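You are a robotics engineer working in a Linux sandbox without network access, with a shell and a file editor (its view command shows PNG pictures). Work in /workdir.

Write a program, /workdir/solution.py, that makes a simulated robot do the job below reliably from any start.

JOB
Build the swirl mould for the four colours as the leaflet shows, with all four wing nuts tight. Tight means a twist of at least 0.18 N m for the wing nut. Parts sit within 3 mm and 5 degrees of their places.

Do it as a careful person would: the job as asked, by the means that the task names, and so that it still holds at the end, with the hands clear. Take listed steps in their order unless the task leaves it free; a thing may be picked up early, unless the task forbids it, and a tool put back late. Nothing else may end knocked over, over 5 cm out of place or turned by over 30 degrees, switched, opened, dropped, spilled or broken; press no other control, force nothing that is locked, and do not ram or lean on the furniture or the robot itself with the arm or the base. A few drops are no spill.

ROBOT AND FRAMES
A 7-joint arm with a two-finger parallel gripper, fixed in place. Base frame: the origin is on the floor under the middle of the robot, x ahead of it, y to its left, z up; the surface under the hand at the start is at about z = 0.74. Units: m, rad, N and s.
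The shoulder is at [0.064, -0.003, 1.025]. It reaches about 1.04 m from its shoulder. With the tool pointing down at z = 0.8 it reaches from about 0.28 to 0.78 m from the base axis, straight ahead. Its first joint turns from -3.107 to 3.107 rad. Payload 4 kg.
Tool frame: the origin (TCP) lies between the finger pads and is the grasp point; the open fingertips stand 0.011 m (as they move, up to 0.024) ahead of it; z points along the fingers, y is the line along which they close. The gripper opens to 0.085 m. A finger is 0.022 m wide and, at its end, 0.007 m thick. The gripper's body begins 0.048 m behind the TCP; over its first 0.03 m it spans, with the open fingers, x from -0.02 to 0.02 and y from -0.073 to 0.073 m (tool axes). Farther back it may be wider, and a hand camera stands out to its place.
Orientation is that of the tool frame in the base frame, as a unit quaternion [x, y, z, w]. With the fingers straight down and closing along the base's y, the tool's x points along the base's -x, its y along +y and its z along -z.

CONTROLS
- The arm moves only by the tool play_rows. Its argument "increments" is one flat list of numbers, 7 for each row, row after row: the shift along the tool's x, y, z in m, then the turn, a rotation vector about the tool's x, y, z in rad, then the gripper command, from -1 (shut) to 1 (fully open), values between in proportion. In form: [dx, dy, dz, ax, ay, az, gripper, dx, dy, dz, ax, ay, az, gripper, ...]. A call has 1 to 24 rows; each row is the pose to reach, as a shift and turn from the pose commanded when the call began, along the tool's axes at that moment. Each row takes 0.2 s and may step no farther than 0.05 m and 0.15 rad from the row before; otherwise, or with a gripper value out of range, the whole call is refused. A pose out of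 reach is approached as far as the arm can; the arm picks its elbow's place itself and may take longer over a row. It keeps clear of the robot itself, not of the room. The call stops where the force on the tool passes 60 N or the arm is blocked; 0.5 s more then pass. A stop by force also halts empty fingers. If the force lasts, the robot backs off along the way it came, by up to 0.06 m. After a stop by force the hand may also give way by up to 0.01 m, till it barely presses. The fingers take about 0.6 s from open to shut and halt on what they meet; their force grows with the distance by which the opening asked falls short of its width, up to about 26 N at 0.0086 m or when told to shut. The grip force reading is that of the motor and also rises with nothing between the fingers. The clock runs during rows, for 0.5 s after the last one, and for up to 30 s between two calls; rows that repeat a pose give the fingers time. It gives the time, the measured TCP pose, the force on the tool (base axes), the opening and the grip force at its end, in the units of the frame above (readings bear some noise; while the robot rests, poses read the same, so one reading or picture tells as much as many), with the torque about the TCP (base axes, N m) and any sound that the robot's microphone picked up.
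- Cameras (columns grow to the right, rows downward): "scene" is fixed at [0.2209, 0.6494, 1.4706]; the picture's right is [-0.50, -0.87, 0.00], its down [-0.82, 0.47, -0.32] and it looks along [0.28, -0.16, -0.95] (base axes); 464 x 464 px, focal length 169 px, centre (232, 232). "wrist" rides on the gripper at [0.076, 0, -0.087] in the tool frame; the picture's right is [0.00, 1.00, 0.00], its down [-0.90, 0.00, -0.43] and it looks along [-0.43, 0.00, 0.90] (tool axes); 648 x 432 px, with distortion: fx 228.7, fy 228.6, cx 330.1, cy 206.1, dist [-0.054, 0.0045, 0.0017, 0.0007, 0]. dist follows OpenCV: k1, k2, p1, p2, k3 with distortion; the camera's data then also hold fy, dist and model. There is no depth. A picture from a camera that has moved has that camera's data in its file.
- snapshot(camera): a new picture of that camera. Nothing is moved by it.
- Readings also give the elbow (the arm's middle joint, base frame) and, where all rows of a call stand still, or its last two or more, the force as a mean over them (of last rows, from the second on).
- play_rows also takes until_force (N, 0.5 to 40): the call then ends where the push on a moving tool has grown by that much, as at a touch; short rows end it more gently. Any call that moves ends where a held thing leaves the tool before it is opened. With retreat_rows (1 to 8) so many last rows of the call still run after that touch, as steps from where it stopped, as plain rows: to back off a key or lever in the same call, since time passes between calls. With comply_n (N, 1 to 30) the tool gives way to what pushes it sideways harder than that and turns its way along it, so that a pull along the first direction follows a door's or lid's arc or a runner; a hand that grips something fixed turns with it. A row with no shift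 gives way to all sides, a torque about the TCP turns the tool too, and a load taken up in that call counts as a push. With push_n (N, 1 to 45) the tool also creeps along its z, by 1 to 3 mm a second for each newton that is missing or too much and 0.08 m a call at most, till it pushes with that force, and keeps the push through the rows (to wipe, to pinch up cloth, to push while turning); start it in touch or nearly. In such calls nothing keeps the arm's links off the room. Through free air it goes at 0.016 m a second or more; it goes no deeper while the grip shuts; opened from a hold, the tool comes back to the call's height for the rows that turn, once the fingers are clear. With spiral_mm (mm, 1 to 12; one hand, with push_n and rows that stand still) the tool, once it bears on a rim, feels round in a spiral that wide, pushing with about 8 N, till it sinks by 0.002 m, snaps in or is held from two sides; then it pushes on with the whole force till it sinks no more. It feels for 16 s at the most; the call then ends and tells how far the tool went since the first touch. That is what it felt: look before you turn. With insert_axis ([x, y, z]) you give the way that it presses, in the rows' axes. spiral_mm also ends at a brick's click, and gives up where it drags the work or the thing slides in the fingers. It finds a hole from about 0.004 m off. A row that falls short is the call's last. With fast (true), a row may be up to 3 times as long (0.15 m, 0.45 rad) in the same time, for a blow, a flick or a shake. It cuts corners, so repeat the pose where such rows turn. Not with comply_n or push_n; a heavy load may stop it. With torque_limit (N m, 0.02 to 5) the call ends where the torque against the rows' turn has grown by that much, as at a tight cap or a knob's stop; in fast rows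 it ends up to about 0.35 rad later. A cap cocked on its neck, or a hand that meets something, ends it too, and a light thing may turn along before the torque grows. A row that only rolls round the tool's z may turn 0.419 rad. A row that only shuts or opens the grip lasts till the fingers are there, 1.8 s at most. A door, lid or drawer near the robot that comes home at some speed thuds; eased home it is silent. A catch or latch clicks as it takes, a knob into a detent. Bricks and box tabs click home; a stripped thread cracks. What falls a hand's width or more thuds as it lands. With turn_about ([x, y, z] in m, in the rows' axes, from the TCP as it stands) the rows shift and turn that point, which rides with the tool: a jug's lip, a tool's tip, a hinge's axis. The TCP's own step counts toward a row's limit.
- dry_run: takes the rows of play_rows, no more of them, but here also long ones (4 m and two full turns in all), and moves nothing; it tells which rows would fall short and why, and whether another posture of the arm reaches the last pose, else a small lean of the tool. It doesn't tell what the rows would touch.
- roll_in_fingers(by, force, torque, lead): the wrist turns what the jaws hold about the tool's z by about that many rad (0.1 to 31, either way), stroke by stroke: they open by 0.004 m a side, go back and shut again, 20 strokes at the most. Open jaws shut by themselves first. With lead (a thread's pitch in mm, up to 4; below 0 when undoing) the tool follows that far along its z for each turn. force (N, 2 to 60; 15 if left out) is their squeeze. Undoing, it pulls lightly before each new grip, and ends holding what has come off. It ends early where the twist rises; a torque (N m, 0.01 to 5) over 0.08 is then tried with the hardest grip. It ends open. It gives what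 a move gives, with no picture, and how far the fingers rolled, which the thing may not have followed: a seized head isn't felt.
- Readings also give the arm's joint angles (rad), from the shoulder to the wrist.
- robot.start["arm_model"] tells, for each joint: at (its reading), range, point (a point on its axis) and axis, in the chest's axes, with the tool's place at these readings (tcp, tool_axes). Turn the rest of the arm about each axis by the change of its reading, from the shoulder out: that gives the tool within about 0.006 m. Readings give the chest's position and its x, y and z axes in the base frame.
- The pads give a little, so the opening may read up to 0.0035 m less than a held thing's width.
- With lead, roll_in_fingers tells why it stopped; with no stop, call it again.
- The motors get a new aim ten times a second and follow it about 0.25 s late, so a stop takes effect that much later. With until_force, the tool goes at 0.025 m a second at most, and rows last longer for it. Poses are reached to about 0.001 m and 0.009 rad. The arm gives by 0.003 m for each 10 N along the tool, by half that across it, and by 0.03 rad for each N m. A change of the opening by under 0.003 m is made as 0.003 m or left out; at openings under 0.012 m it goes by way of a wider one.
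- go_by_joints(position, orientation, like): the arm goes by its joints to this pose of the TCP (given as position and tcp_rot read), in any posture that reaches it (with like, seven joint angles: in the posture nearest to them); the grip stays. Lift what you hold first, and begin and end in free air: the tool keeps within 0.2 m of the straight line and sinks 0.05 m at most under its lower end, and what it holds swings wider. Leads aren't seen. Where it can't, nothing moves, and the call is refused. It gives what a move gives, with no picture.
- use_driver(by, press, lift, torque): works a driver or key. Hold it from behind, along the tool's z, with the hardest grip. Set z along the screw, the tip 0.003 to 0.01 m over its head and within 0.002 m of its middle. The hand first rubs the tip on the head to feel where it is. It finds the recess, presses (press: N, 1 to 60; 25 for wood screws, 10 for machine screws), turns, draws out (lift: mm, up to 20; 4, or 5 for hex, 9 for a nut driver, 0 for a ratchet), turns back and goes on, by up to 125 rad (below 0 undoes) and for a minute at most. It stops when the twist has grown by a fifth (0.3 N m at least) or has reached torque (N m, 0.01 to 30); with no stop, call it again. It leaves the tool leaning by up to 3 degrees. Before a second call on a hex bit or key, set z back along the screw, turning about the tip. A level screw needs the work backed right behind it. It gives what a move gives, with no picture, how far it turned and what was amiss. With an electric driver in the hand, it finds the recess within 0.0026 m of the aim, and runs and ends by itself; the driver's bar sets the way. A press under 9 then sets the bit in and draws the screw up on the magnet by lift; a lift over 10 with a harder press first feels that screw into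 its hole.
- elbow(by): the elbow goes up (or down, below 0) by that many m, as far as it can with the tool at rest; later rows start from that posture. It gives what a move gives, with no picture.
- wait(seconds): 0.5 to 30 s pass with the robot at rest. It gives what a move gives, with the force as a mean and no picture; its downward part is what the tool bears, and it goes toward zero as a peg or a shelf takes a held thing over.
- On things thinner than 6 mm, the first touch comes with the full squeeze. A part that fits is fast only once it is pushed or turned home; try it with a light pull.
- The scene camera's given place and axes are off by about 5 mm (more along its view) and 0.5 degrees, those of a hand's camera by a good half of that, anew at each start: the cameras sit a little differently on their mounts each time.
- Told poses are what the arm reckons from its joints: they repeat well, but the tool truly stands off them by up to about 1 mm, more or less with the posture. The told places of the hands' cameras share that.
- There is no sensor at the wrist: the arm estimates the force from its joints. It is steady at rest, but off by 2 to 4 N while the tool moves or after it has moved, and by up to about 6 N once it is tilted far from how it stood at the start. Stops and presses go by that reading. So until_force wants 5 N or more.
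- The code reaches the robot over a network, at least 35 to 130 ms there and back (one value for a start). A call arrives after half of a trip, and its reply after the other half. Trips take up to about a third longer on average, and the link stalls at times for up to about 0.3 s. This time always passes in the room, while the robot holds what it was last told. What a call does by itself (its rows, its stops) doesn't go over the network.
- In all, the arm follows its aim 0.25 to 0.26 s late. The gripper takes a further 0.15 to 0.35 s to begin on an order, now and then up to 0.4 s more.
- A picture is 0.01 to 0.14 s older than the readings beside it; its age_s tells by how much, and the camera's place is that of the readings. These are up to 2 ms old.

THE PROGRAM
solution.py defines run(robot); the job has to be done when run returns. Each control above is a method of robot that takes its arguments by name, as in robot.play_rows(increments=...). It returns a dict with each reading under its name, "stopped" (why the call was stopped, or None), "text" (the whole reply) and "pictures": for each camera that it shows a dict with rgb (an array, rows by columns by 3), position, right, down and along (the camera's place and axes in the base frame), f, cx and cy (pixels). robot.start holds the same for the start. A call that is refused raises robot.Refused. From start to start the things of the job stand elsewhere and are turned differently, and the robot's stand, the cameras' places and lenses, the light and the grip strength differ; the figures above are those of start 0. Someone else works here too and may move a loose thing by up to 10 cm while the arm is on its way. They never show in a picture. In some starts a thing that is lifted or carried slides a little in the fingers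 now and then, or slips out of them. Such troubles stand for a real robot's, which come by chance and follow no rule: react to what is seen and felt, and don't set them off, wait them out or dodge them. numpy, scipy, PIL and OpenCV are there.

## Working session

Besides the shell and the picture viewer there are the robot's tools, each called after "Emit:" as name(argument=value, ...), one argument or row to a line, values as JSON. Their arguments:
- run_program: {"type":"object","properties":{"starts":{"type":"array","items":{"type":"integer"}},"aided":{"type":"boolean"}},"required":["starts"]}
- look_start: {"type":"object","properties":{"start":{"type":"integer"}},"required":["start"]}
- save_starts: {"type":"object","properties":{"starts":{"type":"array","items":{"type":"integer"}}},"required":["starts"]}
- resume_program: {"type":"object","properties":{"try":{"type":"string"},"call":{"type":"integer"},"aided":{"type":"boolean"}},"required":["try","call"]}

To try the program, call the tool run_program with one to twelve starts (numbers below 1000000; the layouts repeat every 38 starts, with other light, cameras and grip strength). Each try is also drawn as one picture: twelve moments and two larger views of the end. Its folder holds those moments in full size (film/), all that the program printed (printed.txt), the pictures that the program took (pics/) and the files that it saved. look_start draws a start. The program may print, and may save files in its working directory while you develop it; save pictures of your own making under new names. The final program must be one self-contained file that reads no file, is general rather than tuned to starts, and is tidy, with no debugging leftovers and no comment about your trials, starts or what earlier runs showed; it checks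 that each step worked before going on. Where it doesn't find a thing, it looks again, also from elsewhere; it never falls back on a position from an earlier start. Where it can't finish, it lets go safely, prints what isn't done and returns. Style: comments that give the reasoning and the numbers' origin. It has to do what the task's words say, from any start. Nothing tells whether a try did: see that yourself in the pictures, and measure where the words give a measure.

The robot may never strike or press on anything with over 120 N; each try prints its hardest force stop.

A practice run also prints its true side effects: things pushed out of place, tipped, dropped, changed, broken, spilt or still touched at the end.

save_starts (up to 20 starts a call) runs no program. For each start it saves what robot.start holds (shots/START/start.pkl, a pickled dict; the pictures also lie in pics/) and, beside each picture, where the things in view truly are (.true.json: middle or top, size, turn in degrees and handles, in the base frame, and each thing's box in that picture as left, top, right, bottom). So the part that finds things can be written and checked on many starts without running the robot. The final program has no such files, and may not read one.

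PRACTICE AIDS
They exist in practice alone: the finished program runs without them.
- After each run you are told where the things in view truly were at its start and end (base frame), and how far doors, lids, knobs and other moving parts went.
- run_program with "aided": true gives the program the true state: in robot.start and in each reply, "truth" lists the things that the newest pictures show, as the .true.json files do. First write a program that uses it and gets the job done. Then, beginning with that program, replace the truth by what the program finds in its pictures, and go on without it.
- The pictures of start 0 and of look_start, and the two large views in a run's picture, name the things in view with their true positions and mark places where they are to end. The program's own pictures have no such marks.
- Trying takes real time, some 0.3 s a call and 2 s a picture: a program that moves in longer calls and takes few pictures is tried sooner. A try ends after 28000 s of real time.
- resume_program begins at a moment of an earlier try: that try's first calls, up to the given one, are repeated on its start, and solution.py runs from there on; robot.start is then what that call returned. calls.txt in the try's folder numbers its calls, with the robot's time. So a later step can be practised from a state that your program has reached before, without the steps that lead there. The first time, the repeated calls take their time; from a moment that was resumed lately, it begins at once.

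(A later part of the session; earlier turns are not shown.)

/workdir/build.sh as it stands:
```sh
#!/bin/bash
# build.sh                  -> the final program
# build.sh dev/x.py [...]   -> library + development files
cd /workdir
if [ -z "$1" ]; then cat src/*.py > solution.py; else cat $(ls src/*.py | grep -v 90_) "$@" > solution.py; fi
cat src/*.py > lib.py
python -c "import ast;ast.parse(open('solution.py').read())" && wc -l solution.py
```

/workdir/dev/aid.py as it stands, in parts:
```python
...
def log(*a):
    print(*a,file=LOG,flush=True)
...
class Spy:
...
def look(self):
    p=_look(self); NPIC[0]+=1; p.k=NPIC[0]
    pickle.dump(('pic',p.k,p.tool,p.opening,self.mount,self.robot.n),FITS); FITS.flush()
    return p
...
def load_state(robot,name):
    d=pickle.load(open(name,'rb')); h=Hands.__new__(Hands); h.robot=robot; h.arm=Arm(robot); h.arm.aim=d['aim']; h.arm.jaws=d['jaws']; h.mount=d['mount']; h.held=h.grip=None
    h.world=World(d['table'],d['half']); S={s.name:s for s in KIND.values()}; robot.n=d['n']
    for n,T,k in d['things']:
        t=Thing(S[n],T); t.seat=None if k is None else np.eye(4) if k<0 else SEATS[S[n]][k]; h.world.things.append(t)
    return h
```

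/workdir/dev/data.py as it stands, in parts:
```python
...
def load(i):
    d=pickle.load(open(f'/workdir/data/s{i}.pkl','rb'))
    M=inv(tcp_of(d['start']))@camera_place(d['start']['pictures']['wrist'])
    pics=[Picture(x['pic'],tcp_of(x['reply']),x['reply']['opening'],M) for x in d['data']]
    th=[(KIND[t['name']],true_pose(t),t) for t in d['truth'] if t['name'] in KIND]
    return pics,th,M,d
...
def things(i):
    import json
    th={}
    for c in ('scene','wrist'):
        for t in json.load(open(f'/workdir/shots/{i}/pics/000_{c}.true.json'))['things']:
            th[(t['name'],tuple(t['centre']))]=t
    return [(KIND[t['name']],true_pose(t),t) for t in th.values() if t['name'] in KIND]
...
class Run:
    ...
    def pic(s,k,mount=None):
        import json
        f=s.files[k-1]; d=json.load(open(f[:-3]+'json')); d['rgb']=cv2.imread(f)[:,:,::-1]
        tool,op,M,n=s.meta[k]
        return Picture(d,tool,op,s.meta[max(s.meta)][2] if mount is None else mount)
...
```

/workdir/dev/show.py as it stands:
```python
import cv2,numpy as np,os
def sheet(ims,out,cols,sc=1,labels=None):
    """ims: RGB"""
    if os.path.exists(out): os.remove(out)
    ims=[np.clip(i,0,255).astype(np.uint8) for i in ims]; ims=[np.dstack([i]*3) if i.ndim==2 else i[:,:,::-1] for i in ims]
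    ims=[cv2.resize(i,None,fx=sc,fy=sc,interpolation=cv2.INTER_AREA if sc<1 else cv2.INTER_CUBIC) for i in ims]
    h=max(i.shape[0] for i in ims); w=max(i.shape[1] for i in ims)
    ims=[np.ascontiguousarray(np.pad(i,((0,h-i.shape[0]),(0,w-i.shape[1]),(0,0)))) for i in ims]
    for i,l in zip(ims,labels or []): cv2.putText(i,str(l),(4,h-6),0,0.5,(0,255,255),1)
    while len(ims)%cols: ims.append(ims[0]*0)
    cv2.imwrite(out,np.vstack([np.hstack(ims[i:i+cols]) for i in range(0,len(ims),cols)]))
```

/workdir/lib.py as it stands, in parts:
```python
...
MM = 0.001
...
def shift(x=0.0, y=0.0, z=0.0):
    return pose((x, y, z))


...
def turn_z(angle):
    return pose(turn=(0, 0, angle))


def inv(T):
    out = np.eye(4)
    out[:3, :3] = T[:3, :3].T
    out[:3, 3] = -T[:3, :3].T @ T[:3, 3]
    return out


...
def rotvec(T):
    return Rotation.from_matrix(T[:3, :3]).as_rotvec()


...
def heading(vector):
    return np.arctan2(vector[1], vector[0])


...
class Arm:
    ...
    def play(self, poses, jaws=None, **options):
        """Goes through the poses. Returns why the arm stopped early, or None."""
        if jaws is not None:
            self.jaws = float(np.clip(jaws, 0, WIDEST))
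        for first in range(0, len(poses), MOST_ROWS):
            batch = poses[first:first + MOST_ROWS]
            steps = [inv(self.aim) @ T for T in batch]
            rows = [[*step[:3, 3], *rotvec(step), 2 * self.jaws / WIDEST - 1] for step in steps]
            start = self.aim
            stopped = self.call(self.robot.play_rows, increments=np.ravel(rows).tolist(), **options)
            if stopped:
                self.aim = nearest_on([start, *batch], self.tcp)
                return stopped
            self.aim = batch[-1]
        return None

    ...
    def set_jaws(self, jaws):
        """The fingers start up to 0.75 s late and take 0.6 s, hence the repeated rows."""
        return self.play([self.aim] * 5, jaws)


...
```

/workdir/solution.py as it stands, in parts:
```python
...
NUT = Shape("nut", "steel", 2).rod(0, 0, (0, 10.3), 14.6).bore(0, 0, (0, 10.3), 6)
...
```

View /workdir/v/a.png

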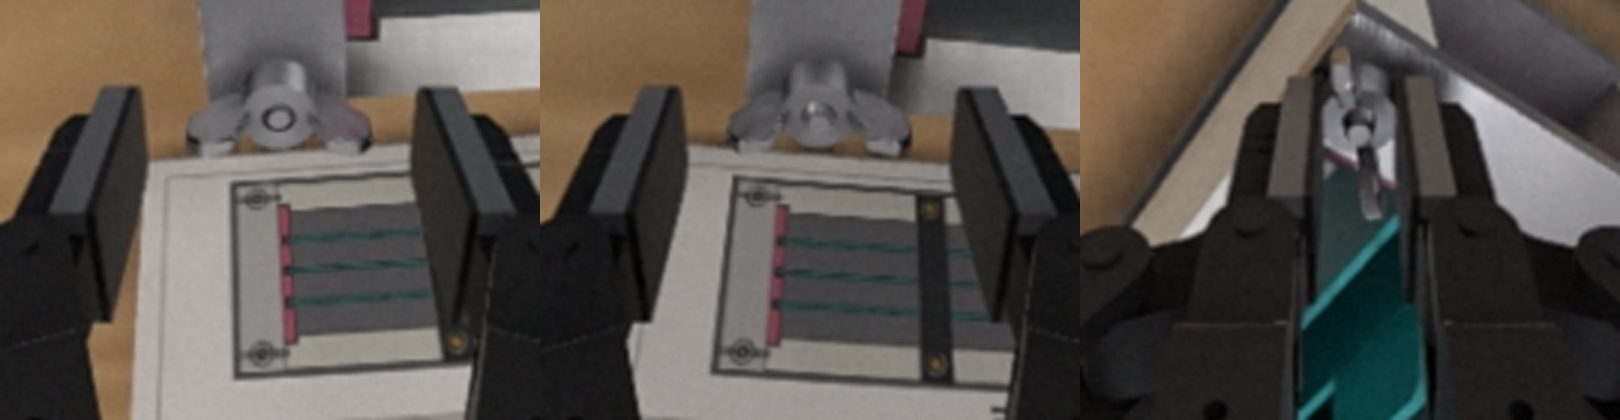

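```bash
cd /workdir && cat > dev/nut4.py <<'E'
def run(robot):
    robot=Spy(robot); h=load_state(robot,'/workdir/runs/017_start0/stateC.pkl'); w=h.world; a=h.arm
    h.grip,k,home=pickle.load(open('/workdir/runs/017_start0/held.pkl','rb')); h.taken=h.grip; h.held=t=w.things[k]
    a.aim=a.tcp
    def roll(by,jaws,lead=0,step=0.4,**k):
        n=int(np.ceil(abs(by)/step))
        s=a.play([a.aim@turn_z(by*i/n)@shift(z=lead*by*i/n/2/np.pi) for i in range(1,n+1)],jaws,**k)
        log('     j7',a.reply['joint angles'][6],'lag',round(rotvec(inv(a.tcp)@a.aim)[2],4)); return s
    for i in range(9):
        a.set_jaws(0.046)
        j7=a.reply['joint angles'][6]; back=np.floor((3.25-j7)/np.pi)*np.pi
        roll(-back,None); a.set_jaws(0)
        j7=a.reply['joint angles'][6]
        s=roll(min(2*np.pi,j7+np.pi),None,1*MM,torque_limit=0.35)
        if s: log(a.reply['text']); break
    robot.wait(seconds=1); h.look()
    for i in range(12):
        roll(0.05,None,0); 
        if a.reply.get('sound'): log(a.reply['text'])
    h.look()
    a.set_jaws(0.046); h.look()
E
./build.sh dev/aid.py dev/nut4.py
```

```text
1283 solution.py
```

Emit:
resume_program(
  try="017_start0",
  call=269,
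  aided=true,
)

```text
start 0: the program ran to its end; ended at 528 s after 53 calls; force stops 0; side effects: none; picture: runs/019_start0/film.png
truly, at the start (base frame, m): mould base middle [0.511, 0.451, 0.796], turned 126.0 degrees; brass pin middle [0.161, 0.432, 0.798], turned -52.0 degrees; brass pin middle [0.208, 0.469, 0.798], turned -52.0 degrees; long mould wall middle [0.077, 0.659, 0.782], turned 15.0 degrees; long mould wall middle [0.215, 0.617, 0.783], turned 45.0 degrees; slotted mould end middle [0.155, 0.504, 0.783], turned 38.0 degrees; slotted mould end middle [0.273, 0.596, 0.783], turned 38.0 degrees; divider middle [0.642, 0.13, 0.796], turned 45.0 degrees; divider middle [0.669, 0.103, 0.796], turned -135.0 degrees; divider middle [0.696, 0.076, 0.796], turned 45.0 degrees; spacer comb middle [0.342, 0.305, 0.754], turned 164.0 degrees; clamp bar middle [0.605, 0.266, 0.76], turned -45.0 degrees; clamp bar middle [0.651, 0.22, 0.76], turned -45.0 degrees; wing nut middle [0.391, 0.164, 0.747], turned 158.0 degrees; wing nut middle [0.574, 0.161, 0.755], turned -156.0 degrees; wing nut middle [0.404, 0.219, 0.747], turned 117.0 degrees
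truly, at the end (base frame, m): mould base middle [0.495, 0.429, 0.796], turned 132.0 degrees; brass pin middle [0.533, 0.464, 0.798], turned 43.0 degrees; long mould wall middle [0.534, 0.464, 0.795], turned 132.0 degrees; long mould wall middle [0.456, 0.394, 0.795], turned -48.0 degrees; slotted mould end middle [0.57, 0.347, 0.795], turned 42.0 degrees; slotted mould end middle [0.42, 0.51, 0.795], turned -138.0 degrees; divider middle [0.51, 0.443, 0.808], turned 132.0 degrees; divider middle [0.495, 0.428, 0.808], turned -48.0 degrees; divider middle [0.479, 0.415, 0.808], turned 133.0 degrees; spacer comb middle [0.495, 0.43, 0.828], turned -138.0 degrees; clamp bar middle [0.41, 0.522, 0.834], turned -47.0 degrees; clamp bar middle [0.58, 0.336, 0.834], turned -48.0 degrees; wing nut middle [0.575, 0.161, 0.755], turned -156.0 degrees; wing nut middle [0.618, 0.371, 0.849], turned -75.0 degrees; swirl mould leaflet middle [0.648, 0.608, 0.873], turned -47.0 degrees; divider board middle [0.623, 0.149, 0.753], turned -45.0 degrees
```

```bash
cd /workdir && cat runs/019_start0/log.txt | grep -v "^chest\|^elbow\|^joint\|^opening\|^finger\|^time\|^tcp\|^posi\|^force\|^ft_" | sed "s/play_rows/pr/; s/, /,/g; s/{'mean force.*//" | tr '\n' '@' | sed 's/@     j7/ j7/g' | tr '@' '\n' | cut -c1-200; cd dev; python - <<'E'
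from data import *
r=Run('019_start0')
ims=[cv2.resize(r.pic(k).rgb[200:340,240:420],None,fx=3,fy=3,interpolation=cv2.INTER_CUBIC) for k in r.meta]
sheet(ims,'/workdir/v/a.png',3,1)
E
```

```text
#264 pr 5  t=420.7 p=[0.618,0.3705,0.875] F=[-2.3,0.3,0.8] M=[0.01,-0.36,-0.04] op=0.0456 ff=0.2 j3=0.375  
#265 pr 8  t=424.1 p=[0.619,0.37,0.8729] F=[-1.0,0.7,-0.1] M=[-0.06,-0.16,0.02] op=0.0456 ff=0.0 j3=-0.866   j7 1.21 lag -0.0
#266 pr 5  t=426.0 p=[0.6186,0.3696,0.8726] F=[-3.3,-1.3,-0.2] M=[0.02,-0.14,-0.07] op=0.0347 ff=25.4 j3=-0.864  
#267 pr 11 {'torque_limit': 0.35} t=430.5 p=[0.6185,0.3707,0.872] F=[-4.9,1.7,0.7] M=[0.1,-0.41,0.01] op=0.0347 ff=25.8 j3=0.997   j7 -2.527 lag -0.007
#268 pr 5  t=432.4 p=[0.6189,0.3694,0.8721] F=[-2.6,0.8,1.0] M=[-0.08,-0.48,-0.1] op=0.0456 ff=0.1 j3=0.995  
#269 pr 8  t=435.6 p=[0.6182,0.3698,0.8716] F=[-3.0,1.2,1.4] M=[-0.19,-0.35,0.05] op=0.0456 ff=0.1 j3=-0.794   j7 0.016 lag -0.0007
#270 pr 5  t=437.6 p=[0.6179,0.3701,0.8721] F=[-5.7,0.9,1.5] M=[0.01,-0.34,0.0] op=0.0347 ff=25.6 j3=-0.794  
#271 pr 8 {'torque_limit': 0.35} t=440.9 p=[0.618,0.3706,0.8716] F=[-4.1,-1.2,0.2] M=[0.17,0.03,-0.01] op=0.0347 ff=25.7 j3=1.11   j7 -2.524 lag -0.0063
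#272 pr 5  t=442.9 p=[0.6194,0.3699,0.8714] F=[-1.7,-0.3,0.4] M=[0.09,-0.23,-0.11] op=0.0456 ff=0.1 j3=1.105  
#273 pr 8  t=446.0 p=[0.6193,0.3698,0.8711] F=[-3.5,1.9,2.9] M=[-0.18,-0.42,0.09] op=0.0456 ff=0.0 j3=-0.96   j7 -0.047 lag 0.0
#274 pr 5  t=448.2 p=[0.6184,0.3704,0.8712] F=[-3.9,2.8,3.6] M=[-0.02,-0.2,0.14] op=0.0347 ff=25.2 j3=-0.958  
#275 pr 8 {'torque_limit': 0.35} t=451.3 p=[0.6181,0.3701,0.8708] F=[-4.5,-1.1,2.7] M=[-0.13,-0.27,-0.01] op=0.0347 ff=25.9 j3=1.114   j7 -2.473 lag -0.0074
#276 pr 5  t=453.2 p=[0.6189,0.3701,0.8708] F=[-2.8,0.5,0.9] M=[0.06,-0.39,0.01] op=0.0456 ff=0.0 j3=1.107  
#277 pr 8  t=456.4 p=[0.6188,0.3698,0.87] F=[-3.4,-0.7,1.3] M=[0.07,-0.38,-0.1] op=0.0456 ff=0.1 j3=-0.977   j7 -0.002 lag 0.0015
#278 pr 5  t=458.3 p=[0.6182,0.3703,0.871] F=[-4.2,1.5,1.7] M=[0.11,-0.24,0.01] op=0.0347 ff=25.8 j3=-0.976  
#279 pr 8 {'torque_limit': 0.35} t=461.4 p=[0.6181,0.3703,0.8705] F=[-6.0,-0.6,1.4] M=[-0.07,-0.18,0.03] op=0.0347 ff=26.0 j3=1.107   j7 -2.464 lag -0.0099
#280 pr 5  t=463.6 p=[0.6181,0.3703,0.8705] F=[-2.2,0.6,2.3] M=[-0.13,-0.27,0.09] op=0.0456 ff=0.1 j3=1.101  
#281 pr 8  t=466.7 p=[0.6189,0.37,0.87] F=[-1.2,0.4,1.1] M=[0.0,-0.17,-0.08] op=0.0456 ff=0.0 j3=-0.901   j7 0.024 lag -0.001
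#282 pr 5  t=468.7 p=[0.6184,0.3706,0.8702] F=[-3.7,0.6,2.2] M=[0.19,-0.16,0.02] op=0.0347 ff=26.3 j3=-0.897  
#283 pr 8 {'torque_limit': 0.35} t=471.8 p=[0.6179,0.3701,0.8698] F=[-6.0,-1.2,0.3] M=[-0.02,-0.55,0.04] op=0.0347 ff=25.5 j3=1.1   j7 -2.484 lag -0.0061
#284 pr 5  t=473.8 p=[0.6188,0.3697,0.8697] F=[-2.4,0.2,-0.2] M=[-0.09,-0.42,0.0] op=0.0456 ff=0.0 j3=1.093  
#285 pr 8  t=476.9 p=[0.6181,0.3703,0.8686] F=[-3.0,0.9,0.5] M=[-0.23,-0.33,0.05] op=0.0456 ff=0.0 j3=-0.904   j7 0.002 lag 0.0028
#286 pr 5  t=478.9 p=[0.6183,0.3705,0.8701] F=[-5.3,0.9,1.2] M=[-0.04,-0.38,0.08] op=0.0347 ff=25.2 j3=-0.902  
#287 pr 8 {'torque_limit': 0.35} t=482.0 p=[0.618,0.3703,0.8696] F=[-5.9,-1.1,1.2] M=[0.06,-0.42,0.03] op=0.0347 ff=25.9 j3=1.162   j7 -2.471 lag -0.0068
#288 pr 5  t=483.9 p=[0.6188,0.3698,0.8698] F=[-2.6,0.2,0.9] M=[-0.03,-0.36,-0.01] op=0.0456 ff=0.0 j3=1.155  
#289 pr 8  t=487.0 p=[0.6186,0.3697,0.8693] F=[-1.5,1.5,-0.1] M=[-0.18,-0.17,-0.07] op=0.0456 ff=0.0 j3=-1.023   j7 -0.035 lag 0.0003
#290 pr 5  t=489.0 p=[0.6182,0.3704,0.8693] F=[-4.5,0.9,0.2] M=[0.05,-0.27,-0.15] op=0.0347 ff=25.9 j3=-1.019  
#291 pr 8 {'torque_limit': 0.35} t=493.9 p=[0.6183,0.3706,0.8689] F=[-7.2,2.5,1.9] M=[-0.37,-0.51,-0.07] op=0.0347 ff=26.1 j3=1.129   j7 -2.449 lag -0.0085
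#292 pr 5  t=496.3 p=[0.6183,0.3706,0.8689] F=[-3.2,1.3,1.9] M=[-0.21,-0.48,-0.1] op=0.0456 ff=0.1 j3=1.126  
#293 pr 8  t=499.4 p=[0.6182,0.3696,0.8686] F=[-3.1,0.6,1.6] M=[-0.06,-0.39,0.01] op=0.0456 ff=0.1 j3=-0.949   j7 0.017 lag 0.0004
#294 pr 5  t=501.4 p=[0.6178,0.37,0.8691] F=[-5.3,0.9,1.6] M=[0.06,-0.36,-0.02] op=0.0347 ff=25.4 j3=-0.948  
#295 pr 8 {'torque_limit': 0.35} t=504.5 p=[0.6183,0.3708,0.8687] F=[-4.6,2.4,0.2] M=[-0.02,-0.33,-0.01] op=0.0347 ff=25.3 j3=1.133   j7 -2.452 lag -0.0037
#296 pr 5  t=506.5 p=[0.6188,0.3698,0.8683] F=[-3.4,-1.3,-1.0] M=[0.29,-0.46,-0.04] op=0.0456 ff=0.1 j3=1.131  
#297 pr 8  t=509.8 p=[0.6186,0.3701,0.8678] F=[-1.5,-0.6,0.0] M=[0.11,-0.17,-0.01] op=0.0456 ff=0.1 j3=-0.956   j7 0.003 lag -0.0037
#298 pr 5  t=511.7 p=[0.6182,0.3704,0.8681] F=[-2.8,0.5,0.3] M=[0.13,-0.08,0.0] op=0.0347 ff=25.8 j3=-0.956  
#299 pr 8 {'torque_limit': 0.35} t=514.8 p=[0.6183,0.3707,0.8677] F=[-7.0,0.3,1.8] M=[-0.21,-0.3,0.06] op=0.0347 ff=26.2 j3=1.124   j7 -2.468 lag -0.0132
#300 wait 0 {'seconds': 1} t=516.4 p=[0.6183,0.3707,0.8677] F=[-7.0,0.4,1.8] M=[-0.19,-0.28,0.06] op=0.0347 ff=25.7 j3=1.124  
#301 snapshot
#302 pr 1  t=517.2 p=[0.6183,0.3707,0.8677] F=[-6.8,1.1,1.7] M=[-0.22,-0.24,0.1] op=0.0347 ff=26.4 j3=1.127   j7 -2.515 lag -0.0097
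#303 pr 1  t=517.9 p=[0.6183,0.3707,0.8677] F=[-6.2,1.2,1.7] M=[-0.21,-0.09,0.11] op=0.0347 ff=25.3 j3=1.129   j7 -2.562 lag -0.0099
#304 pr 1  t=518.7 p=[0.6183,0.3707,0.8677] F=[-6.8,0.1,1.3] M=[-0.01,-0.12,0.1] op=0.0347 ff=25.6 j3=1.133   j7 -2.609 lag -0.0056
#305 pr 1  t=519.4 p=[0.6183,0.3707,0.8677] F=[-7.6,1.0,0.9] M=[-0.26,-0.44,0.03] op=0.0347 ff=25.8 j3=1.136   j7 -2.66 lag -0.0087
#306 pr 1  t=520.2 p=[0.6184,0.3707,0.8677] F=[-7.2,0.3,1.8] M=[-0.22,-0.42,-0.02] op=0.0347 ff=25.3 j3=1.14   j7 -2.709 lag -0.0074
#307 pr 1  t=520.9 p=[0.6184,0.3707,0.8677] F=[-6.8,1.1,1.3] M=[-0.28,-0.34,-0.05] op=0.0347 ff=25.7 j3=1.143   j7 -2.759 lag -0.0099
#308 pr 1  t=521.7 p=[0.6184,0.3707,0.8677] F=[-7.5,0.6,2.0] M=[-0.25,-0.46,0.02] op=0.0347 ff=25.8 j3=1.147   j7 -2.808 lag -0.0099
#309 pr 1  t=522.4 p=[0.6184,0.3707,0.8677] F=[-6.4,-1.5,0.6] M=[0.04,-0.2,0.01] op=0.0347 ff=25.9 j3=1.15   j7 -2.859 lag -0.0118
#310 pr 1  t=523.2 p=[0.6184,0.3707,0.8676] F=[-7.8,-0.7,0.7] M=[0.0,-0.38,-0.02] op=0.0347 ff=25.7 j3=1.152   j7 -2.909 lag -0.0089
#311 pr 1  t=523.9 p=[0.6184,0.3707,0.8676] F=[-7.9,-1.5,0.9] M=[0.09,-0.43,-0.06] op=0.0347 ff=25.5 j3=1.155   j7 -2.96 lag -0.0123
#312 pr 1  t=524.8 p=[0.6184,0.3707,0.8676] F=[-6.3,-0.8,0.5] M=[0.16,-0.15,0.02] op=0.0347 ff=25.8 j3=1.159   j7 -3.005 lag -0.009
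#313 pr 1  t=525.5 p=[0.6184,0.3706,0.8676] F=[-6.1,-0.6,0.3] M=[0.01,-0.11,0.07] op=0.0347 ff=25.9 j3=1.162   j7 -3.056 lag -0.0096
#314 snapshot
#315 pr 5  t=528.4 p=[0.6184,0.3706,0.8676] F=[-2.2,-0.4,0.6] M=[0.07,-0.24,0.0] op=0.0456 ff=0.0 j3=1.157  
#316 snapshot
```

View /workdir/v/a.png

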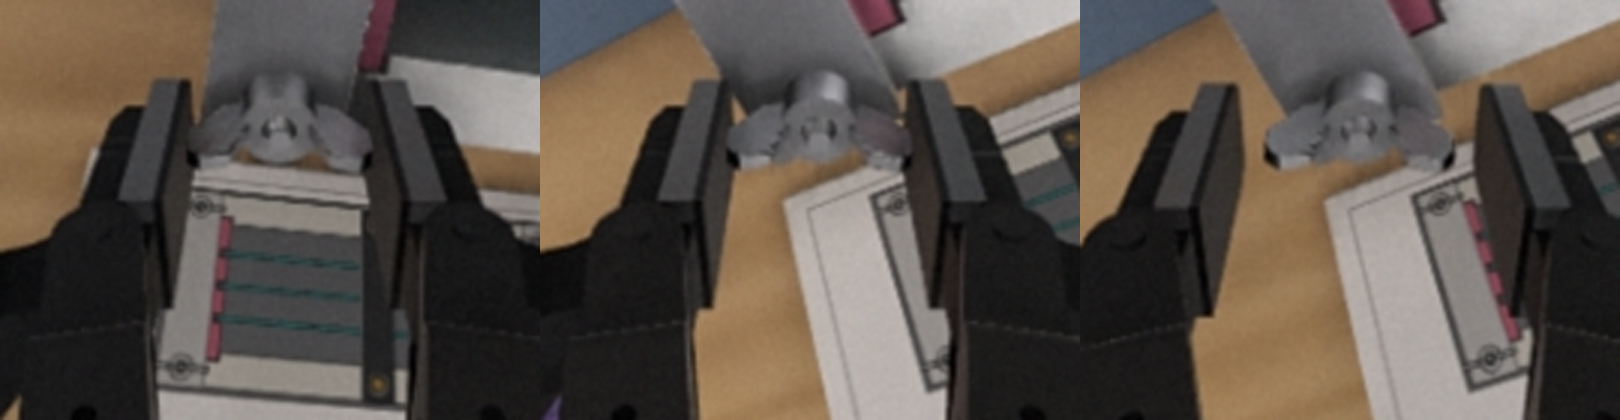

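```bash
cd /workdir && tail -1 runs/019_start0/calls.txt; cat > dev/nut5.py <<'E'
def run(robot):
    robot=Spy(robot); h=load_state(robot,'/workdir/runs/017_start0/stateC.pkl'); w=h.world; a=h.arm; robot.n=322
    a.aim=a.tcp; a.jaws=0.046
    def roll(by,jaws,lead=0,step=0.2,**k):
        n=int(np.ceil(abs(by)/step))
        s=a.play([a.aim@turn_z(by*i/n)@shift(z=lead*by*i/n/2/np.pi) for i in range(1,n+1)],jaws,**k)
        log('     j7',a.reply['joint angles'][6],'lag',round(rotvec(inv(a.tcp)@a.aim)[2],4),round(heading(a.tcp[:3,0]),3)); return s
    roll(-2*np.pi,None); a.set_jaws(0)
    for i in range(4):
        s=roll(np.pi,None,1*MM,torque_limit=0.35)
        if s: log(a.reply['text']); break
        a.set_jaws(0.046); roll(-np.pi,None); a.set_jaws(0)
    robot.wait(seconds=1); h.look()
    for i in range(16):
        roll(0.04,None,0); 
        if a.reply.get('sound'): log(a.reply['text'])
        if i%4==3: h.look()
    a.set_jaws(0.046); h.look()
E
./build.sh dev/aid.py dev/nut5.py
```

```text
322 528.4 s snapshot
1280 solution.py
```

Emit:
resume_program(
  try="019_start0",
  call=322,
  aided=true,
)

```text
start 0: the program ran to its end; ended at 571 s after 32 calls; force stops 0; side effects: none; picture: runs/020_start0/film.png
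truly, at the start (base frame, m): mould base middle [0.511, 0.451, 0.796], turned 126.0 degrees; brass pin middle [0.161, 0.432, 0.798], turned -52.0 degrees; brass pin middle [0.208, 0.469, 0.798], turned -52.0 degrees; long mould wall middle [0.077, 0.659, 0.782], turned 15.0 degrees; long mould wall middle [0.215, 0.617, 0.783], turned 45.0 degrees; slotted mould end middle [0.155, 0.504, 0.783], turned 38.0 degrees; slotted mould end middle [0.273, 0.596, 0.783], turned 38.0 degrees; divider middle [0.642, 0.13, 0.796], turned 45.0 degrees; divider middle [0.669, 0.103, 0.796], turned -135.0 degrees; divider middle [0.696, 0.076, 0.796], turned 45.0 degrees; spacer comb middle [0.342, 0.305, 0.754], turned 164.0 degrees; clamp bar middle [0.605, 0.266, 0.76], turned -45.0 degrees; clamp bar middle [0.651, 0.22, 0.76], turned -45.0 degrees; wing nut middle [0.391, 0.164, 0.747], turned 158.0 degrees; wing nut middle [0.574, 0.161, 0.755], turned -156.0 degrees; wing nut middle [0.404, 0.219, 0.747], turned 117.0 degrees
truly, at the end (base frame, m): mould base middle [0.495, 0.429, 0.796], turned 132.0 degrees; brass pin middle [0.534, 0.464, 0.798], turned 43.0 degrees; brass pin middle [0.456, 0.394, 0.798], turned 132.0 degrees; long mould wall middle [0.534, 0.464, 0.795], turned 132.0 degrees; long mould wall middle [0.456, 0.394, 0.795], turned -48.0 degrees; slotted mould end middle [0.57, 0.347, 0.795], turned 42.0 degrees; slotted mould end middle [0.421, 0.51, 0.795], turned -138.0 degrees; divider middle [0.51, 0.443, 0.808], turned 132.0 degrees; divider middle [0.495, 0.429, 0.808], turned -48.0 degrees; divider middle [0.479, 0.415, 0.808], turned 133.0 degrees; spacer comb middle [0.495, 0.43, 0.828], turned -137.0 degrees; clamp bar middle [0.41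, 0.522, 0.834], turned -47.0 degrees; clamp bar middle [0.58, 0.336, 0.834], turned -48.0 degrees; wing nut middle [0.575, 0.161, 0.755], turned -156.0 degrees; wing nut middle [0.618, 0.371, 0.848], turned 42.0 degrees; swirl mould leaflet middle [0.648, 0.608, 0.873], turned -47.0 degrees
```

```bash
cd /workdir; cat runs/020_start0/log.txt | grep -v "^chest\|^elbow\|^joint\|^opening\|^finger\|^time\|^tcp\|^posi\|^force\|^ft_" | sed "s/play_rows/pr/; s/, /,/g; s/{'mean force.*//" | tr '\n' '@' | sed 's/@     j7/ j7/g' | tr '@' '\n' | cut -c1-260; cd dev; python - <<'E'
from data import *
r=Run('020_start0')
ims=[cv2.resize(r.pic(k).rgb[200:340,240:420],None,fx=2.5,fy=2.5,interpolation=cv2.INTER_CUBIC) for k in r.meta]
sheet(ims,'/workdir/v/a.png',3,1)
E
```

```text
#323 pr 24  t=533.8 p=[0.6183,0.3696,0.8677] F=[-1.3,2.1,0.5] M=[-0.19,-0.14,0.12] op=0.0456 ff=0.0 j3=0.37  
#324 pr 8  t=535.9 p=[0.6186,0.3703,0.8682] F=[-2.5,1.1,0.1] M=[-0.13,-0.38,-0.04] op=0.0456 ff=0.0 j3=0.101   j7 2.908 lag 0.0184 -2.834
#325 pr 5  t=537.9 p=[0.619,0.3708,0.8679] F=[-1.6,2.5,0.9] M=[-0.09,-0.4,-0.09] op=0.0347 ff=25.9 j3=0.105  
#326 pr 16 {'torque_limit': 0.35} t=542.4 p=[0.6178,0.3704,0.8675] F=[-5.8,0.5,1.4] M=[0.09,-0.38,-0.01] op=0.0347 ff=25.9 j3=0.639   j7 -0.056 lag 0.0102 0.299
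#327 pr 5  t=544.4 p=[0.6185,0.3698,0.8674] F=[-2.7,1.4,1.1] M=[-0.1,-0.42,-0.04] op=0.0456 ff=0.1 j3=0.637  
#328 pr 16  t=548.1 p=[0.6189,0.3699,0.8678] F=[-1.6,0.9,2.0] M=[-0.17,-0.29,0.03] op=0.0456 ff=0.0 j3=0.093   j7 2.901 lag 0.0184 -2.834
#329 pr 5  t=550.1 p=[0.6189,0.3706,0.8673] F=[0.3,3.2,1.9] M=[-0.1,-0.19,-0.1] op=0.0347 ff=25.4 j3=0.093  
#330 pr 16 {'torque_limit': 0.35} t=553.6 p=[0.6187,0.3698,0.8673] F=[-1.5,1.3,1.3] M=[-0.13,-0.16,-0.07] op=0.0347 ff=25.3 j3=0.379 stopped in row 9: the torque grew by the amount asked; the commanded pose is now the measured one {'stopped in row 9': 'the tor
stopped in row 9: the torque grew by the amount asked; the commanded pose is now the measured one
#331 wait 0 {'seconds': 1} t=555.2 p=[0.6187,0.3698,0.8673] F=[-1.1,1.1,1.3] M=[-0.15,0.07,0.1] op=0.0347 ff=25.5 j3=0.379  
#332 snapshot
#333 pr 1  t=556.0 p=[0.6186,0.3699,0.8673] F=[-1.6,0.7,1.3] M=[-0.02,-0.17,0.24] op=0.0347 ff=25.4 j3=0.382   j7 1.307 lag 0.011 1.752
#334 pr 1  t=556.7 p=[0.6186,0.3701,0.8673] F=[-1.5,-0.3,2.0] M=[0.14,-0.18,0.21] op=0.0347 ff=25.4 j3=0.389   j7 1.267 lag 0.0069 1.708
#335 pr 1  t=557.5 p=[0.6186,0.3701,0.8673] F=[-2.3,1.5,1.8] M=[-0.23,-0.18,0.09] op=0.0347 ff=25.0 j3=0.394   j7 1.23 lag 0.0087 1.67
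#336 pr 1  t=558.2 p=[0.6186,0.3698,0.8673] F=[-3.5,0.9,2.7] M=[-0.22,-0.28,-0.04] op=0.0347 ff=24.8 j3=0.401   j7 1.189 lag 0.0034 1.625
#337 snapshot
#338 pr 1  t=559.0 p=[0.6185,0.3698,0.8673] F=[-2.2,1.0,1.6] M=[-0.1,-0.26,0.08] op=0.0344 ff=24.4 j3=0.407   j7 1.154 lag 0.0066 1.588
#339 pr 1  t=559.8 p=[0.6185,0.3699,0.8673] F=[-2.0,-1.6,1.7] M=[0.18,-0.32,0.04] op=0.0344 ff=23.9 j3=0.412   j7 1.112 lag 0.0042 1.545
#340 pr 1  t=560.5 p=[0.6185,0.3699,0.8673] F=[-1.8,-0.8,1.8] M=[0.19,-0.25,0.1] op=0.0339 ff=22.8 j3=0.419   j7 1.073 lag 0.0032 1.504
#341 pr 1  t=561.3 p=[0.6184,0.37,0.8673] F=[-1.4,-0.8,0.9] M=[0.06,-0.27,0.05] op=0.0336 ff=22.0 j3=0.424   j7 1.037 lag 0.0021 1.463
#342 snapshot
#343 pr 1  t=562.1 p=[0.6184,0.37,0.8673] F=[-1.1,-0.6,0.8] M=[0.16,-0.1,0.01] op=0.0333 ff=21.0 j3=0.431   j7 0.997 lag 0.0011 1.422
#344 pr 1  t=563.4 p=[0.6184,0.3699,0.8674] F=[-1.4,0.6,0.5] M=[0.0,-0.13,-0.04] op=0.0328 ff=25.4 j3=0.436   j7 0.953 lag -0.0045 1.377
#345 pr 1  t=564.1 p=[0.6183,0.3698,0.8674] F=[-2.4,1.2,0.6] M=[-0.15,-0.28,-0.11] op=0.032 ff=23.4 j3=0.442   j7 0.92 lag -0.0013 1.34
#346 pr 1  t=564.9 p=[0.6183,0.3698,0.8674] F=[-2.1,1.6,0.3] M=[-0.34,-0.27,-0.04] op=0.0317 ff=22.5 j3=0.447   j7 0.881 lag -0.0013 1.3
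#347 snapshot
#348 pr 1  t=565.7 p=[0.6183,0.3699,0.8675] F=[-2.3,0.6,0.4] M=[-0.09,-0.32,-0.05] op=0.0307 ff=20.8 j3=0.454   j7 0.841 lag -0.003 1.258
#349 pr 1  t=567.0 p=[0.6183,0.3699,0.8675] F=[-1.5,1.2,0.5] M=[-0.11,-0.28,-0.26] op=0.0301 ff=23.6 j3=0.459   j7 0.801 lag -0.0058 1.215
#350 pr 1  t=567.7 p=[0.6183,0.3698,0.8675] F=[-5.3,1.7,2.1] M=[-0.07,-0.32,-0.15] op=0.0291 ff=21.6 j3=0.463   j7 0.77 lag 0.0026 1.184
#351 pr 1  t=569.0 p=[0.6179,0.3693,0.8676] F=[-4.5,-0.2,3.5] M=[-0.06,-0.07,-0.01] op=0.0147 ff=24.7 j3=0.468   j7 0.731 lag 0.0021 1.143
#352 snapshot
#353 pr 5  t=571.0 p=[0.6191,0.37,0.8669] F=[-2.4,2.3,2.3] M=[-0.23,-0.33,0.07] op=0.0461 ff=0.0 j3=0.468  
#354 snapshot
```

View /workdir/v/a.png

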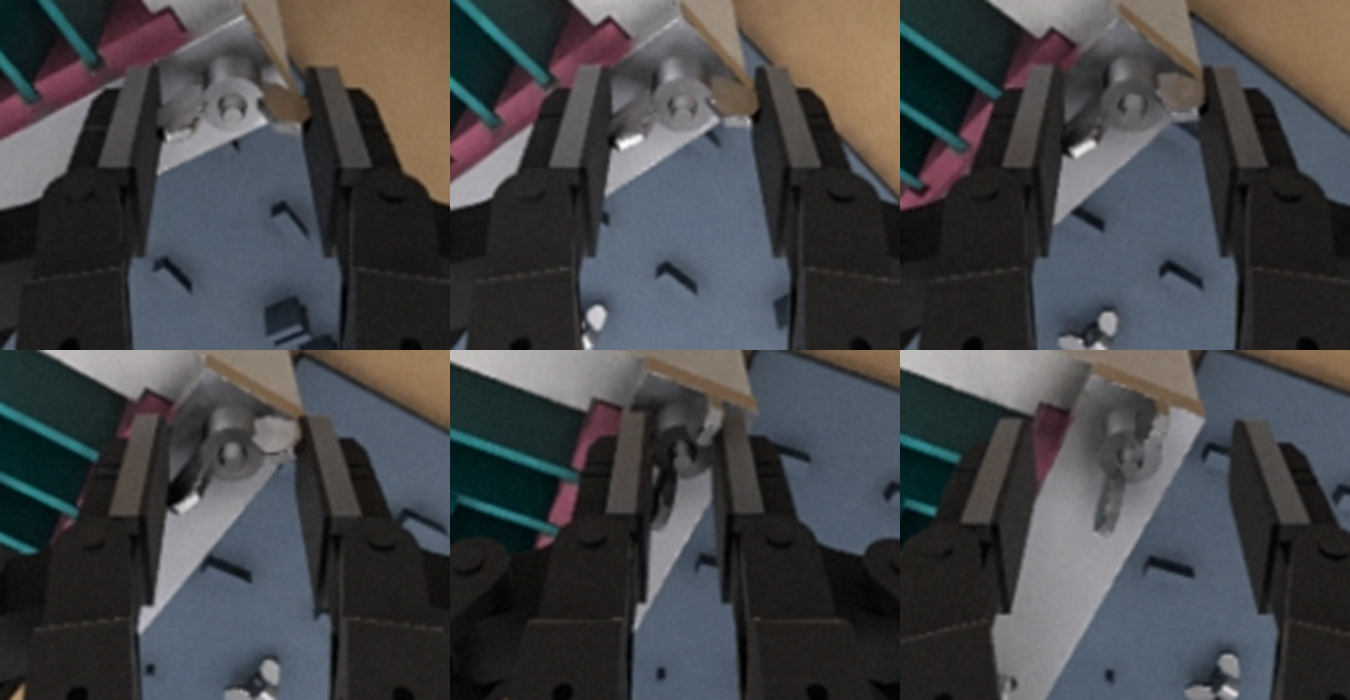

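```bash
cd /workdir && for d in runs/012_* runs/015* runs/016* runs/017* runs/018* runs/019* runs/020*; do echo $d $(stat -c %y $d/solution.py | cut -c12-19) $(stat -c %y $d/film.png | cut -c12-19) $(tail -1 $d/calls.txt); done; cat > dev/nut6.py <<'E'
def run(robot):
    robot=Spy(robot); h=load_state(robot,'/workdir/runs/017_start0/stateC.pkl'); w=h.world; a=h.arm; robot.n=322
    h.grip,k,home=pickle.load(open('/workdir/runs/017_start0/held.pkl','rb'))
    a.aim=a.tcp; a.jaws=0.046
    def roll(by,jaws,lead=0,step=0.2,**k):
        n=int(np.ceil(abs(by)/step))
        s=a.play([a.aim@turn_z(by*i/n)@shift(z=lead*by*i/n/2/np.pi) for i in range(1,n+1)],jaws,**k)
        log('     j7',a.reply['joint angles'][6],'lag',round(rotvec(inv(a.tcp)@a.aim)[2],4),round(heading(a.tcp[:3,0]),3)); return s
    def nut():
        h.look(); log('   NUT',[(t['centre'],t['yaw']) for t in robot.truth if t['name']=='wing nut' and t['centre'][2]>0.8])
    roll(-1.5*np.pi,None); a.set_jaws(0.017); nut()
    for i in range(4):
        s=roll(np.pi,None,0,torque_limit=0.3)
        if s: log(a.reply['text']); break
        a.set_jaws(0.046); roll(-np.pi,None); a.set_jaws(0.017)
    nut()
    for i in range(24):
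        roll(0.04,None,0); 
        if a.reply.get('sound'): log(a.reply['text'])
        if i%3==2: nut()
    a.set_jaws(0.046); nut()
E
./build.sh dev/aid.py dev/nut6.py
```

```text
runs/012_start12 01:38:43 00:00:00 24 30.8 s snapshot
runs/012_start13 01:39:58 00:00:00 25 34.6 s snapshot
runs/012_start14 01:39:59 00:00:00 24 31.4 s snapshot
runs/012_start17 01:39:49 00:00:00 24 30.8 s snapshot
runs/012_start18 01:39:50 00:00:00 24 31.3 s snapshot
runs/012_start19 01:39:23 00:00:00 25 36.3 s snapshot
runs/012_start22 01:38:44 00:00:00 24 31.8 s snapshot
runs/012_start28 01:39:23 00:00:00 24 30.7 s snapshot
runs/012_start31 01:38:42 00:00:00 25 34.5 s snapshot
runs/012_start33 01:39:22 00:00:00 24 31.1 s snapshot
runs/012_start34 01:38:43 00:00:00 24 34.8 s snapshot
runs/012_start35 01:39:25 00:00:00 24 31.2 s snapshot
runs/015_start0 02:18:25 00:00:00 236 358.4 s snapshot
runs/016_start0 02:32:41 00:00:00 259 405.2 s snapshot
runs/017_start0 02:44:17 00:00:00 269 418.5 s snapshot
runs/018_start0 02:48:51 00:00:00 275 598.1 s snapshot
runs/019_start0 03:05:11 00:00:00 322 528.4 s snapshot
runs/020_start0 03:15:25 00:00:00 354 571.0 s snapshot
1283 solution.py
```

Emit:
resume_program(
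  try="019_start0",
  call=322,
  aided=true,
)

```text
start 0: the program ran to its end; ended at 576 s after 43 calls; force stops 0; side effects: none; picture: runs/021_start0/film.png
truly, at the start (base frame, m): mould base middle [0.511, 0.451, 0.796], turned 126.0 degrees; brass pin middle [0.161, 0.432, 0.798], turned -52.0 degrees; brass pin middle [0.208, 0.469, 0.798], turned -52.0 degrees; long mould wall middle [0.077, 0.659, 0.782], turned 15.0 degrees; long mould wall middle [0.215, 0.617, 0.783], turned 45.0 degrees; slotted mould end middle [0.155, 0.504, 0.783], turned 38.0 degrees; slotted mould end middle [0.273, 0.596, 0.783], turned 38.0 degrees; divider middle [0.642, 0.13, 0.796], turned 45.0 degrees; divider middle [0.669, 0.103, 0.796], turned -135.0 degrees; divider middle [0.696, 0.076, 0.796], turned 45.0 degrees; spacer comb middle [0.342, 0.305, 0.754], turned 164.0 degrees; clamp bar middle [0.605, 0.266, 0.76], turned -45.0 degrees; clamp bar middle [0.651, 0.22, 0.76], turned -45.0 degrees; wing nut middle [0.391, 0.164, 0.747], turned 158.0 degrees; wing nut middle [0.574, 0.161, 0.755], turned -156.0 degrees; wing nut middle [0.404, 0.219, 0.747], turned 117.0 degrees
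truly, at the end (base frame, m): mould base middle [0.495, 0.429, 0.796], turned 132.0 degrees; brass pin middle [0.456, 0.394, 0.798], turned 132.0 degrees; long mould wall middle [0.534, 0.464, 0.795], turned 132.0 degrees; long mould wall middle [0.456, 0.394, 0.795], turned -48.0 degrees; slotted mould end middle [0.569, 0.347, 0.795], turned 42.0 degrees; slotted mould end middle [0.421, 0.51, 0.795], turned -138.0 degrees; divider middle [0.51, 0.443, 0.808], turned 132.0 degrees; divider middle [0.495, 0.428, 0.808], turned -48.0 degrees; divider middle [0.479, 0.415, 0.808], turned 132.0 degrees; spacer comb middle [0.495, 0.43, 0.828], turned -138.0 degrees; clamp bar middle [0.41, 0.522, 0.834], turned -47.0 degrees; clamp bar middle [0.58, 0.336, 0.834], turned -48.0 degrees; wing nut middle [0.391, 0.164, 0.747], turned 158.0 degrees; wing nut middle [0.404, 0.219, 0.747], turned 117.0 degrees; wing nut middle [0.618, 0.371, 0.848], turned -31.0 degrees; swirl mould leaflet middle [0.648, 0.608, 0.873], turned -47.0 degrees
```

```bash
cd /workdir; cat runs/021_start0/log.txt | grep -v "^chest\|^elbow\|^joint\|^opening\|^finger\|^time\|^tcp\|^posi\|^force\|^ft_\|snapshot" | sed "s/play_rows/pr/; s/, /,/g; s/{'mean force.*//; s/p=.[^]]*]//" | tr '\n' '@' | sed 's/@     j7/ j7/g' | tr '@' '\n' | cut -c1-220; cd dev; python - <<'E'
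from data import *
r=Run('021_start0')
ims=[cv2.resize(r.pic(k).rgb[200:340,260:400],None,fx=2,fy=2,interpolation=cv2.INTER_CUBIC) for k in r.meta]
sheet(ims,'/workdir/v/a.png',6,1)
E
```

```text
#323 pr 24  t=533.9  F=[-1.3,1.5,1.8] M=[-0.15,-0.21,-0.01] op=0.0456 ff=0.2 j3=0.393   j7 1.433 lag 0.0121 1.872
#324 pr 5  t=535.8  F=[-1.9,2.0,0.5] M=[-0.3,-0.35,-0.02] op=0.0168 ff=0.0 j3=0.393  
   NUT [([0.618,0.371,0.849],-75.0)]
#326 pr 16 {'torque_limit': 0.3} t=539.6  F=[-3.1,1.3,0.9] M=[-0.12,-0.3,-0.14] op=0.0173 ff=1.0 j3=0.873   j7 -1.548 lag 0.0121 -1.27
#327 pr 5  t=541.6  F=[-2.8,1.1,1.2] M=[-0.13,-0.32,-0.17] op=0.0461 ff=0.1 j3=0.873  
#328 pr 16  t=545.3  F=[-2.7,0.3,-0.3] M=[0.1,-0.3,-0.05] op=0.0461 ff=0.1 j3=0.38   j7 1.431 lag 0.0165 1.876
#329 pr 5  t=547.3  F=[-2.1,0.8,-0.1] M=[0.1,-0.32,-0.06] op=0.0173 ff=0.1 j3=0.382  
#330 pr 16 {'torque_limit': 0.3} t=551.1  F=[-0.5,3.5,1.9] M=[-0.16,-0.38,0.16] op=0.016 ff=10.7 j3=0.733 stopped in row 12: the torque grew by the amount asked; the commanded pose is now the measured one {'stopped in ro
stopped in row 12: the torque grew by the amount asked; the commanded pose is now the measured one
   NUT [([0.618,0.371,0.848],14.0)]
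#332 pr 1  t=552.6  F=[-1.9,3.3,2.4] M=[-0.24,-0.38,-0.05] op=0.0176 ff=1.6 j3=0.738   j7 -0.618 lag -0.0021 -0.293
#333 pr 1  t=553.9  F=[-1.8,1.8,2.0] M=[-0.19,-0.26,0.25] op=0.0168 ff=12.8 j3=0.742   j7 -0.648 lag 0.0037 -0.327
#334 pr 1  t=555.3  F=[0.3,0.8,2.8] M=[-0.13,-0.08,0.38] op=0.0152 ff=19.9 j3=0.744 stopped in row 1: the held thing left the tool; the commanded pose is now the measured one {'stopped in row 1': 'the held thing left the
   NUT [([0.618,0.371,0.848],6.0)]
#336 pr 1  t=556.6  F=[-1.4,0.6,1.6] M=[0.01,-0.17,0.0] op=0.0168 ff=0.1 j3=0.749   j7 -0.726 lag 0.0022 -0.409
#337 pr 1  t=557.3  F=[-1.0,1.0,0.9] M=[-0.17,-0.01,-0.02] op=0.0179 ff=2.2 j3=0.752   j7 -0.764 lag 0.0033 -0.448
#338 pr 1  t=559.0  F=[-1.8,-0.6,1.4] M=[-0.04,-0.17,0.48] op=0.0157 ff=24.4 j3=0.757   j7 -0.798 lag 0.0103 -0.481
   NUT [([0.618,0.371,0.848],1.0)]
#340 pr 1  t=559.8  F=[-0.8,-2.2,1.1] M=[0.36,-0.23,0.02] op=0.0189 ff=0.0 j3=0.764   j7 -0.846 lag 0.0009 -0.53
#341 pr 1  t=561.2  F=[0.5,0.2,1.3] M=[-0.08,-0.13,0.53] op=0.0163 ff=21.8 j3=0.768   j7 -0.874 lag 0.0142 -0.557
#342 pr 1  t=562.2  F=[-2.4,-0.5,0.4] M=[-0.08,-0.04,0.44] op=0.0179 ff=16.2 j3=0.77 stopped in row 1: the held thing left the tool; the commanded pose is now the measured one {'stopped in row 1': 'the held thing left th
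   NUT [([0.618,0.371,0.848],-2.0)]
#344 pr 1  t=563.1  F=[-3.5,0.4,0.6] M=[-0.01,-0.39,0.06] op=0.0192 ff=1.4 j3=0.775 stopped in row 1: the held thing left the tool; the commanded pose is now the measured one {'stopped in row 1': 'the held thing left the
#345 pr 1  t=564.4  F=[-3.1,0.4,1.5] M=[-0.09,-0.47,0.02] op=0.0203 ff=1.8 j3=0.778 stopped in row 1: the held thing left the tool; the commanded pose is now the measured one {'stopped in row 1': 'the held thing left the
#346 pr 1  t=565.2  F=[-2.7,0.0,1.2] M=[-0.13,-0.55,0.54] op=0.0184 ff=17.8 j3=0.782   j7 -1.018 lag 0.0143 -0.707
   NUT [([0.618,0.371,0.848],-7.0)]
#348 pr 1  t=566.0  F=[-3.0,0.2,0.8] M=[-0.18,-0.56,0.64] op=0.0184 ff=17.2 j3=0.785   j7 -1.052 lag 0.0183 -0.743
#349 pr 1  t=566.7  F=[-3.3,0.4,0.5] M=[-0.14,-0.53,0.62] op=0.0184 ff=17.8 j3=0.791   j7 -1.093 lag 0.017 -0.784
#350 pr 1  t=567.5  F=[-1.3,0.3,0.4] M=[-0.06,-0.22,0.62] op=0.0189 ff=17.1 j3=0.796   j7 -1.136 lag 0.0113 -0.83
   NUT [([0.618,0.371,0.848],-13.0)]
#352 pr 1  t=568.3  F=[-4.1,0.2,0.8] M=[-0.1,-0.78,0.72] op=0.0189 ff=17.8 j3=0.801   j7 -1.169 lag 0.0164 -0.865
#353 pr 1  t=569.0  F=[-4.2,0.4,1.4] M=[-0.06,-0.63,0.66] op=0.0189 ff=18.3 j3=0.805   j7 -1.206 lag 0.0233 -0.898
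#354 pr 1  t=569.8  F=[-2.5,1.9,2.1] M=[-0.24,-0.34,0.7] op=0.0192 ff=18.9 j3=0.81   j7 -1.25 lag 0.0159 -0.945
   NUT [([0.618,0.371,0.848],-19.0)]
#356 pr 1  t=570.6  F=[-3.5,0.9,2.6] M=[-0.22,-0.26,0.65] op=0.0192 ff=19.3 j3=0.813   j7 -1.281 lag 0.0228 -0.978
#357 pr 1  t=571.3  F=[-3.5,0.7,1.4] M=[-0.27,-0.41,0.7] op=0.0195 ff=19.6 j3=0.817   j7 -1.323 lag 0.0189 -1.022
#358 pr 1  t=572.1  F=[-0.7,0.2,0.4] M=[-0.09,-0.03,0.8] op=0.0195 ff=20.1 j3=0.822   j7 -1.36 lag 0.0222 -1.059
   NUT [([0.618,0.371,0.848],-25.0)]
#360 pr 1  t=572.9  F=[-1.6,-0.3,-0.1] M=[-0.1,-0.17,0.87] op=0.0195 ff=20.3 j3=0.826   j7 -1.398 lag 0.0227 -1.098
#361 pr 1  t=573.6  F=[-2.0,0.4,1.4] M=[-0.07,-0.14,0.86] op=0.02 ff=21.4 j3=0.831   j7 -1.438 lag 0.0222 -1.139
#362 pr 1  t=574.4  F=[-1.8,1.1,0.7] M=[-0.14,-0.09,0.97] op=0.02 ff=20.7 j3=0.834   j7 -1.473 lag 0.0245 -1.177
   NUT [([0.618,0.371,0.848],-31.0)]
#364 pr 5  t=576.4  F=[-2.5,2.1,1.5] M=[-0.24,-0.3,0.04] op=0.0461 ff=0.0 j3=0.84  
   NUT [([0.618,0.371,0.848],-31.0)]
```

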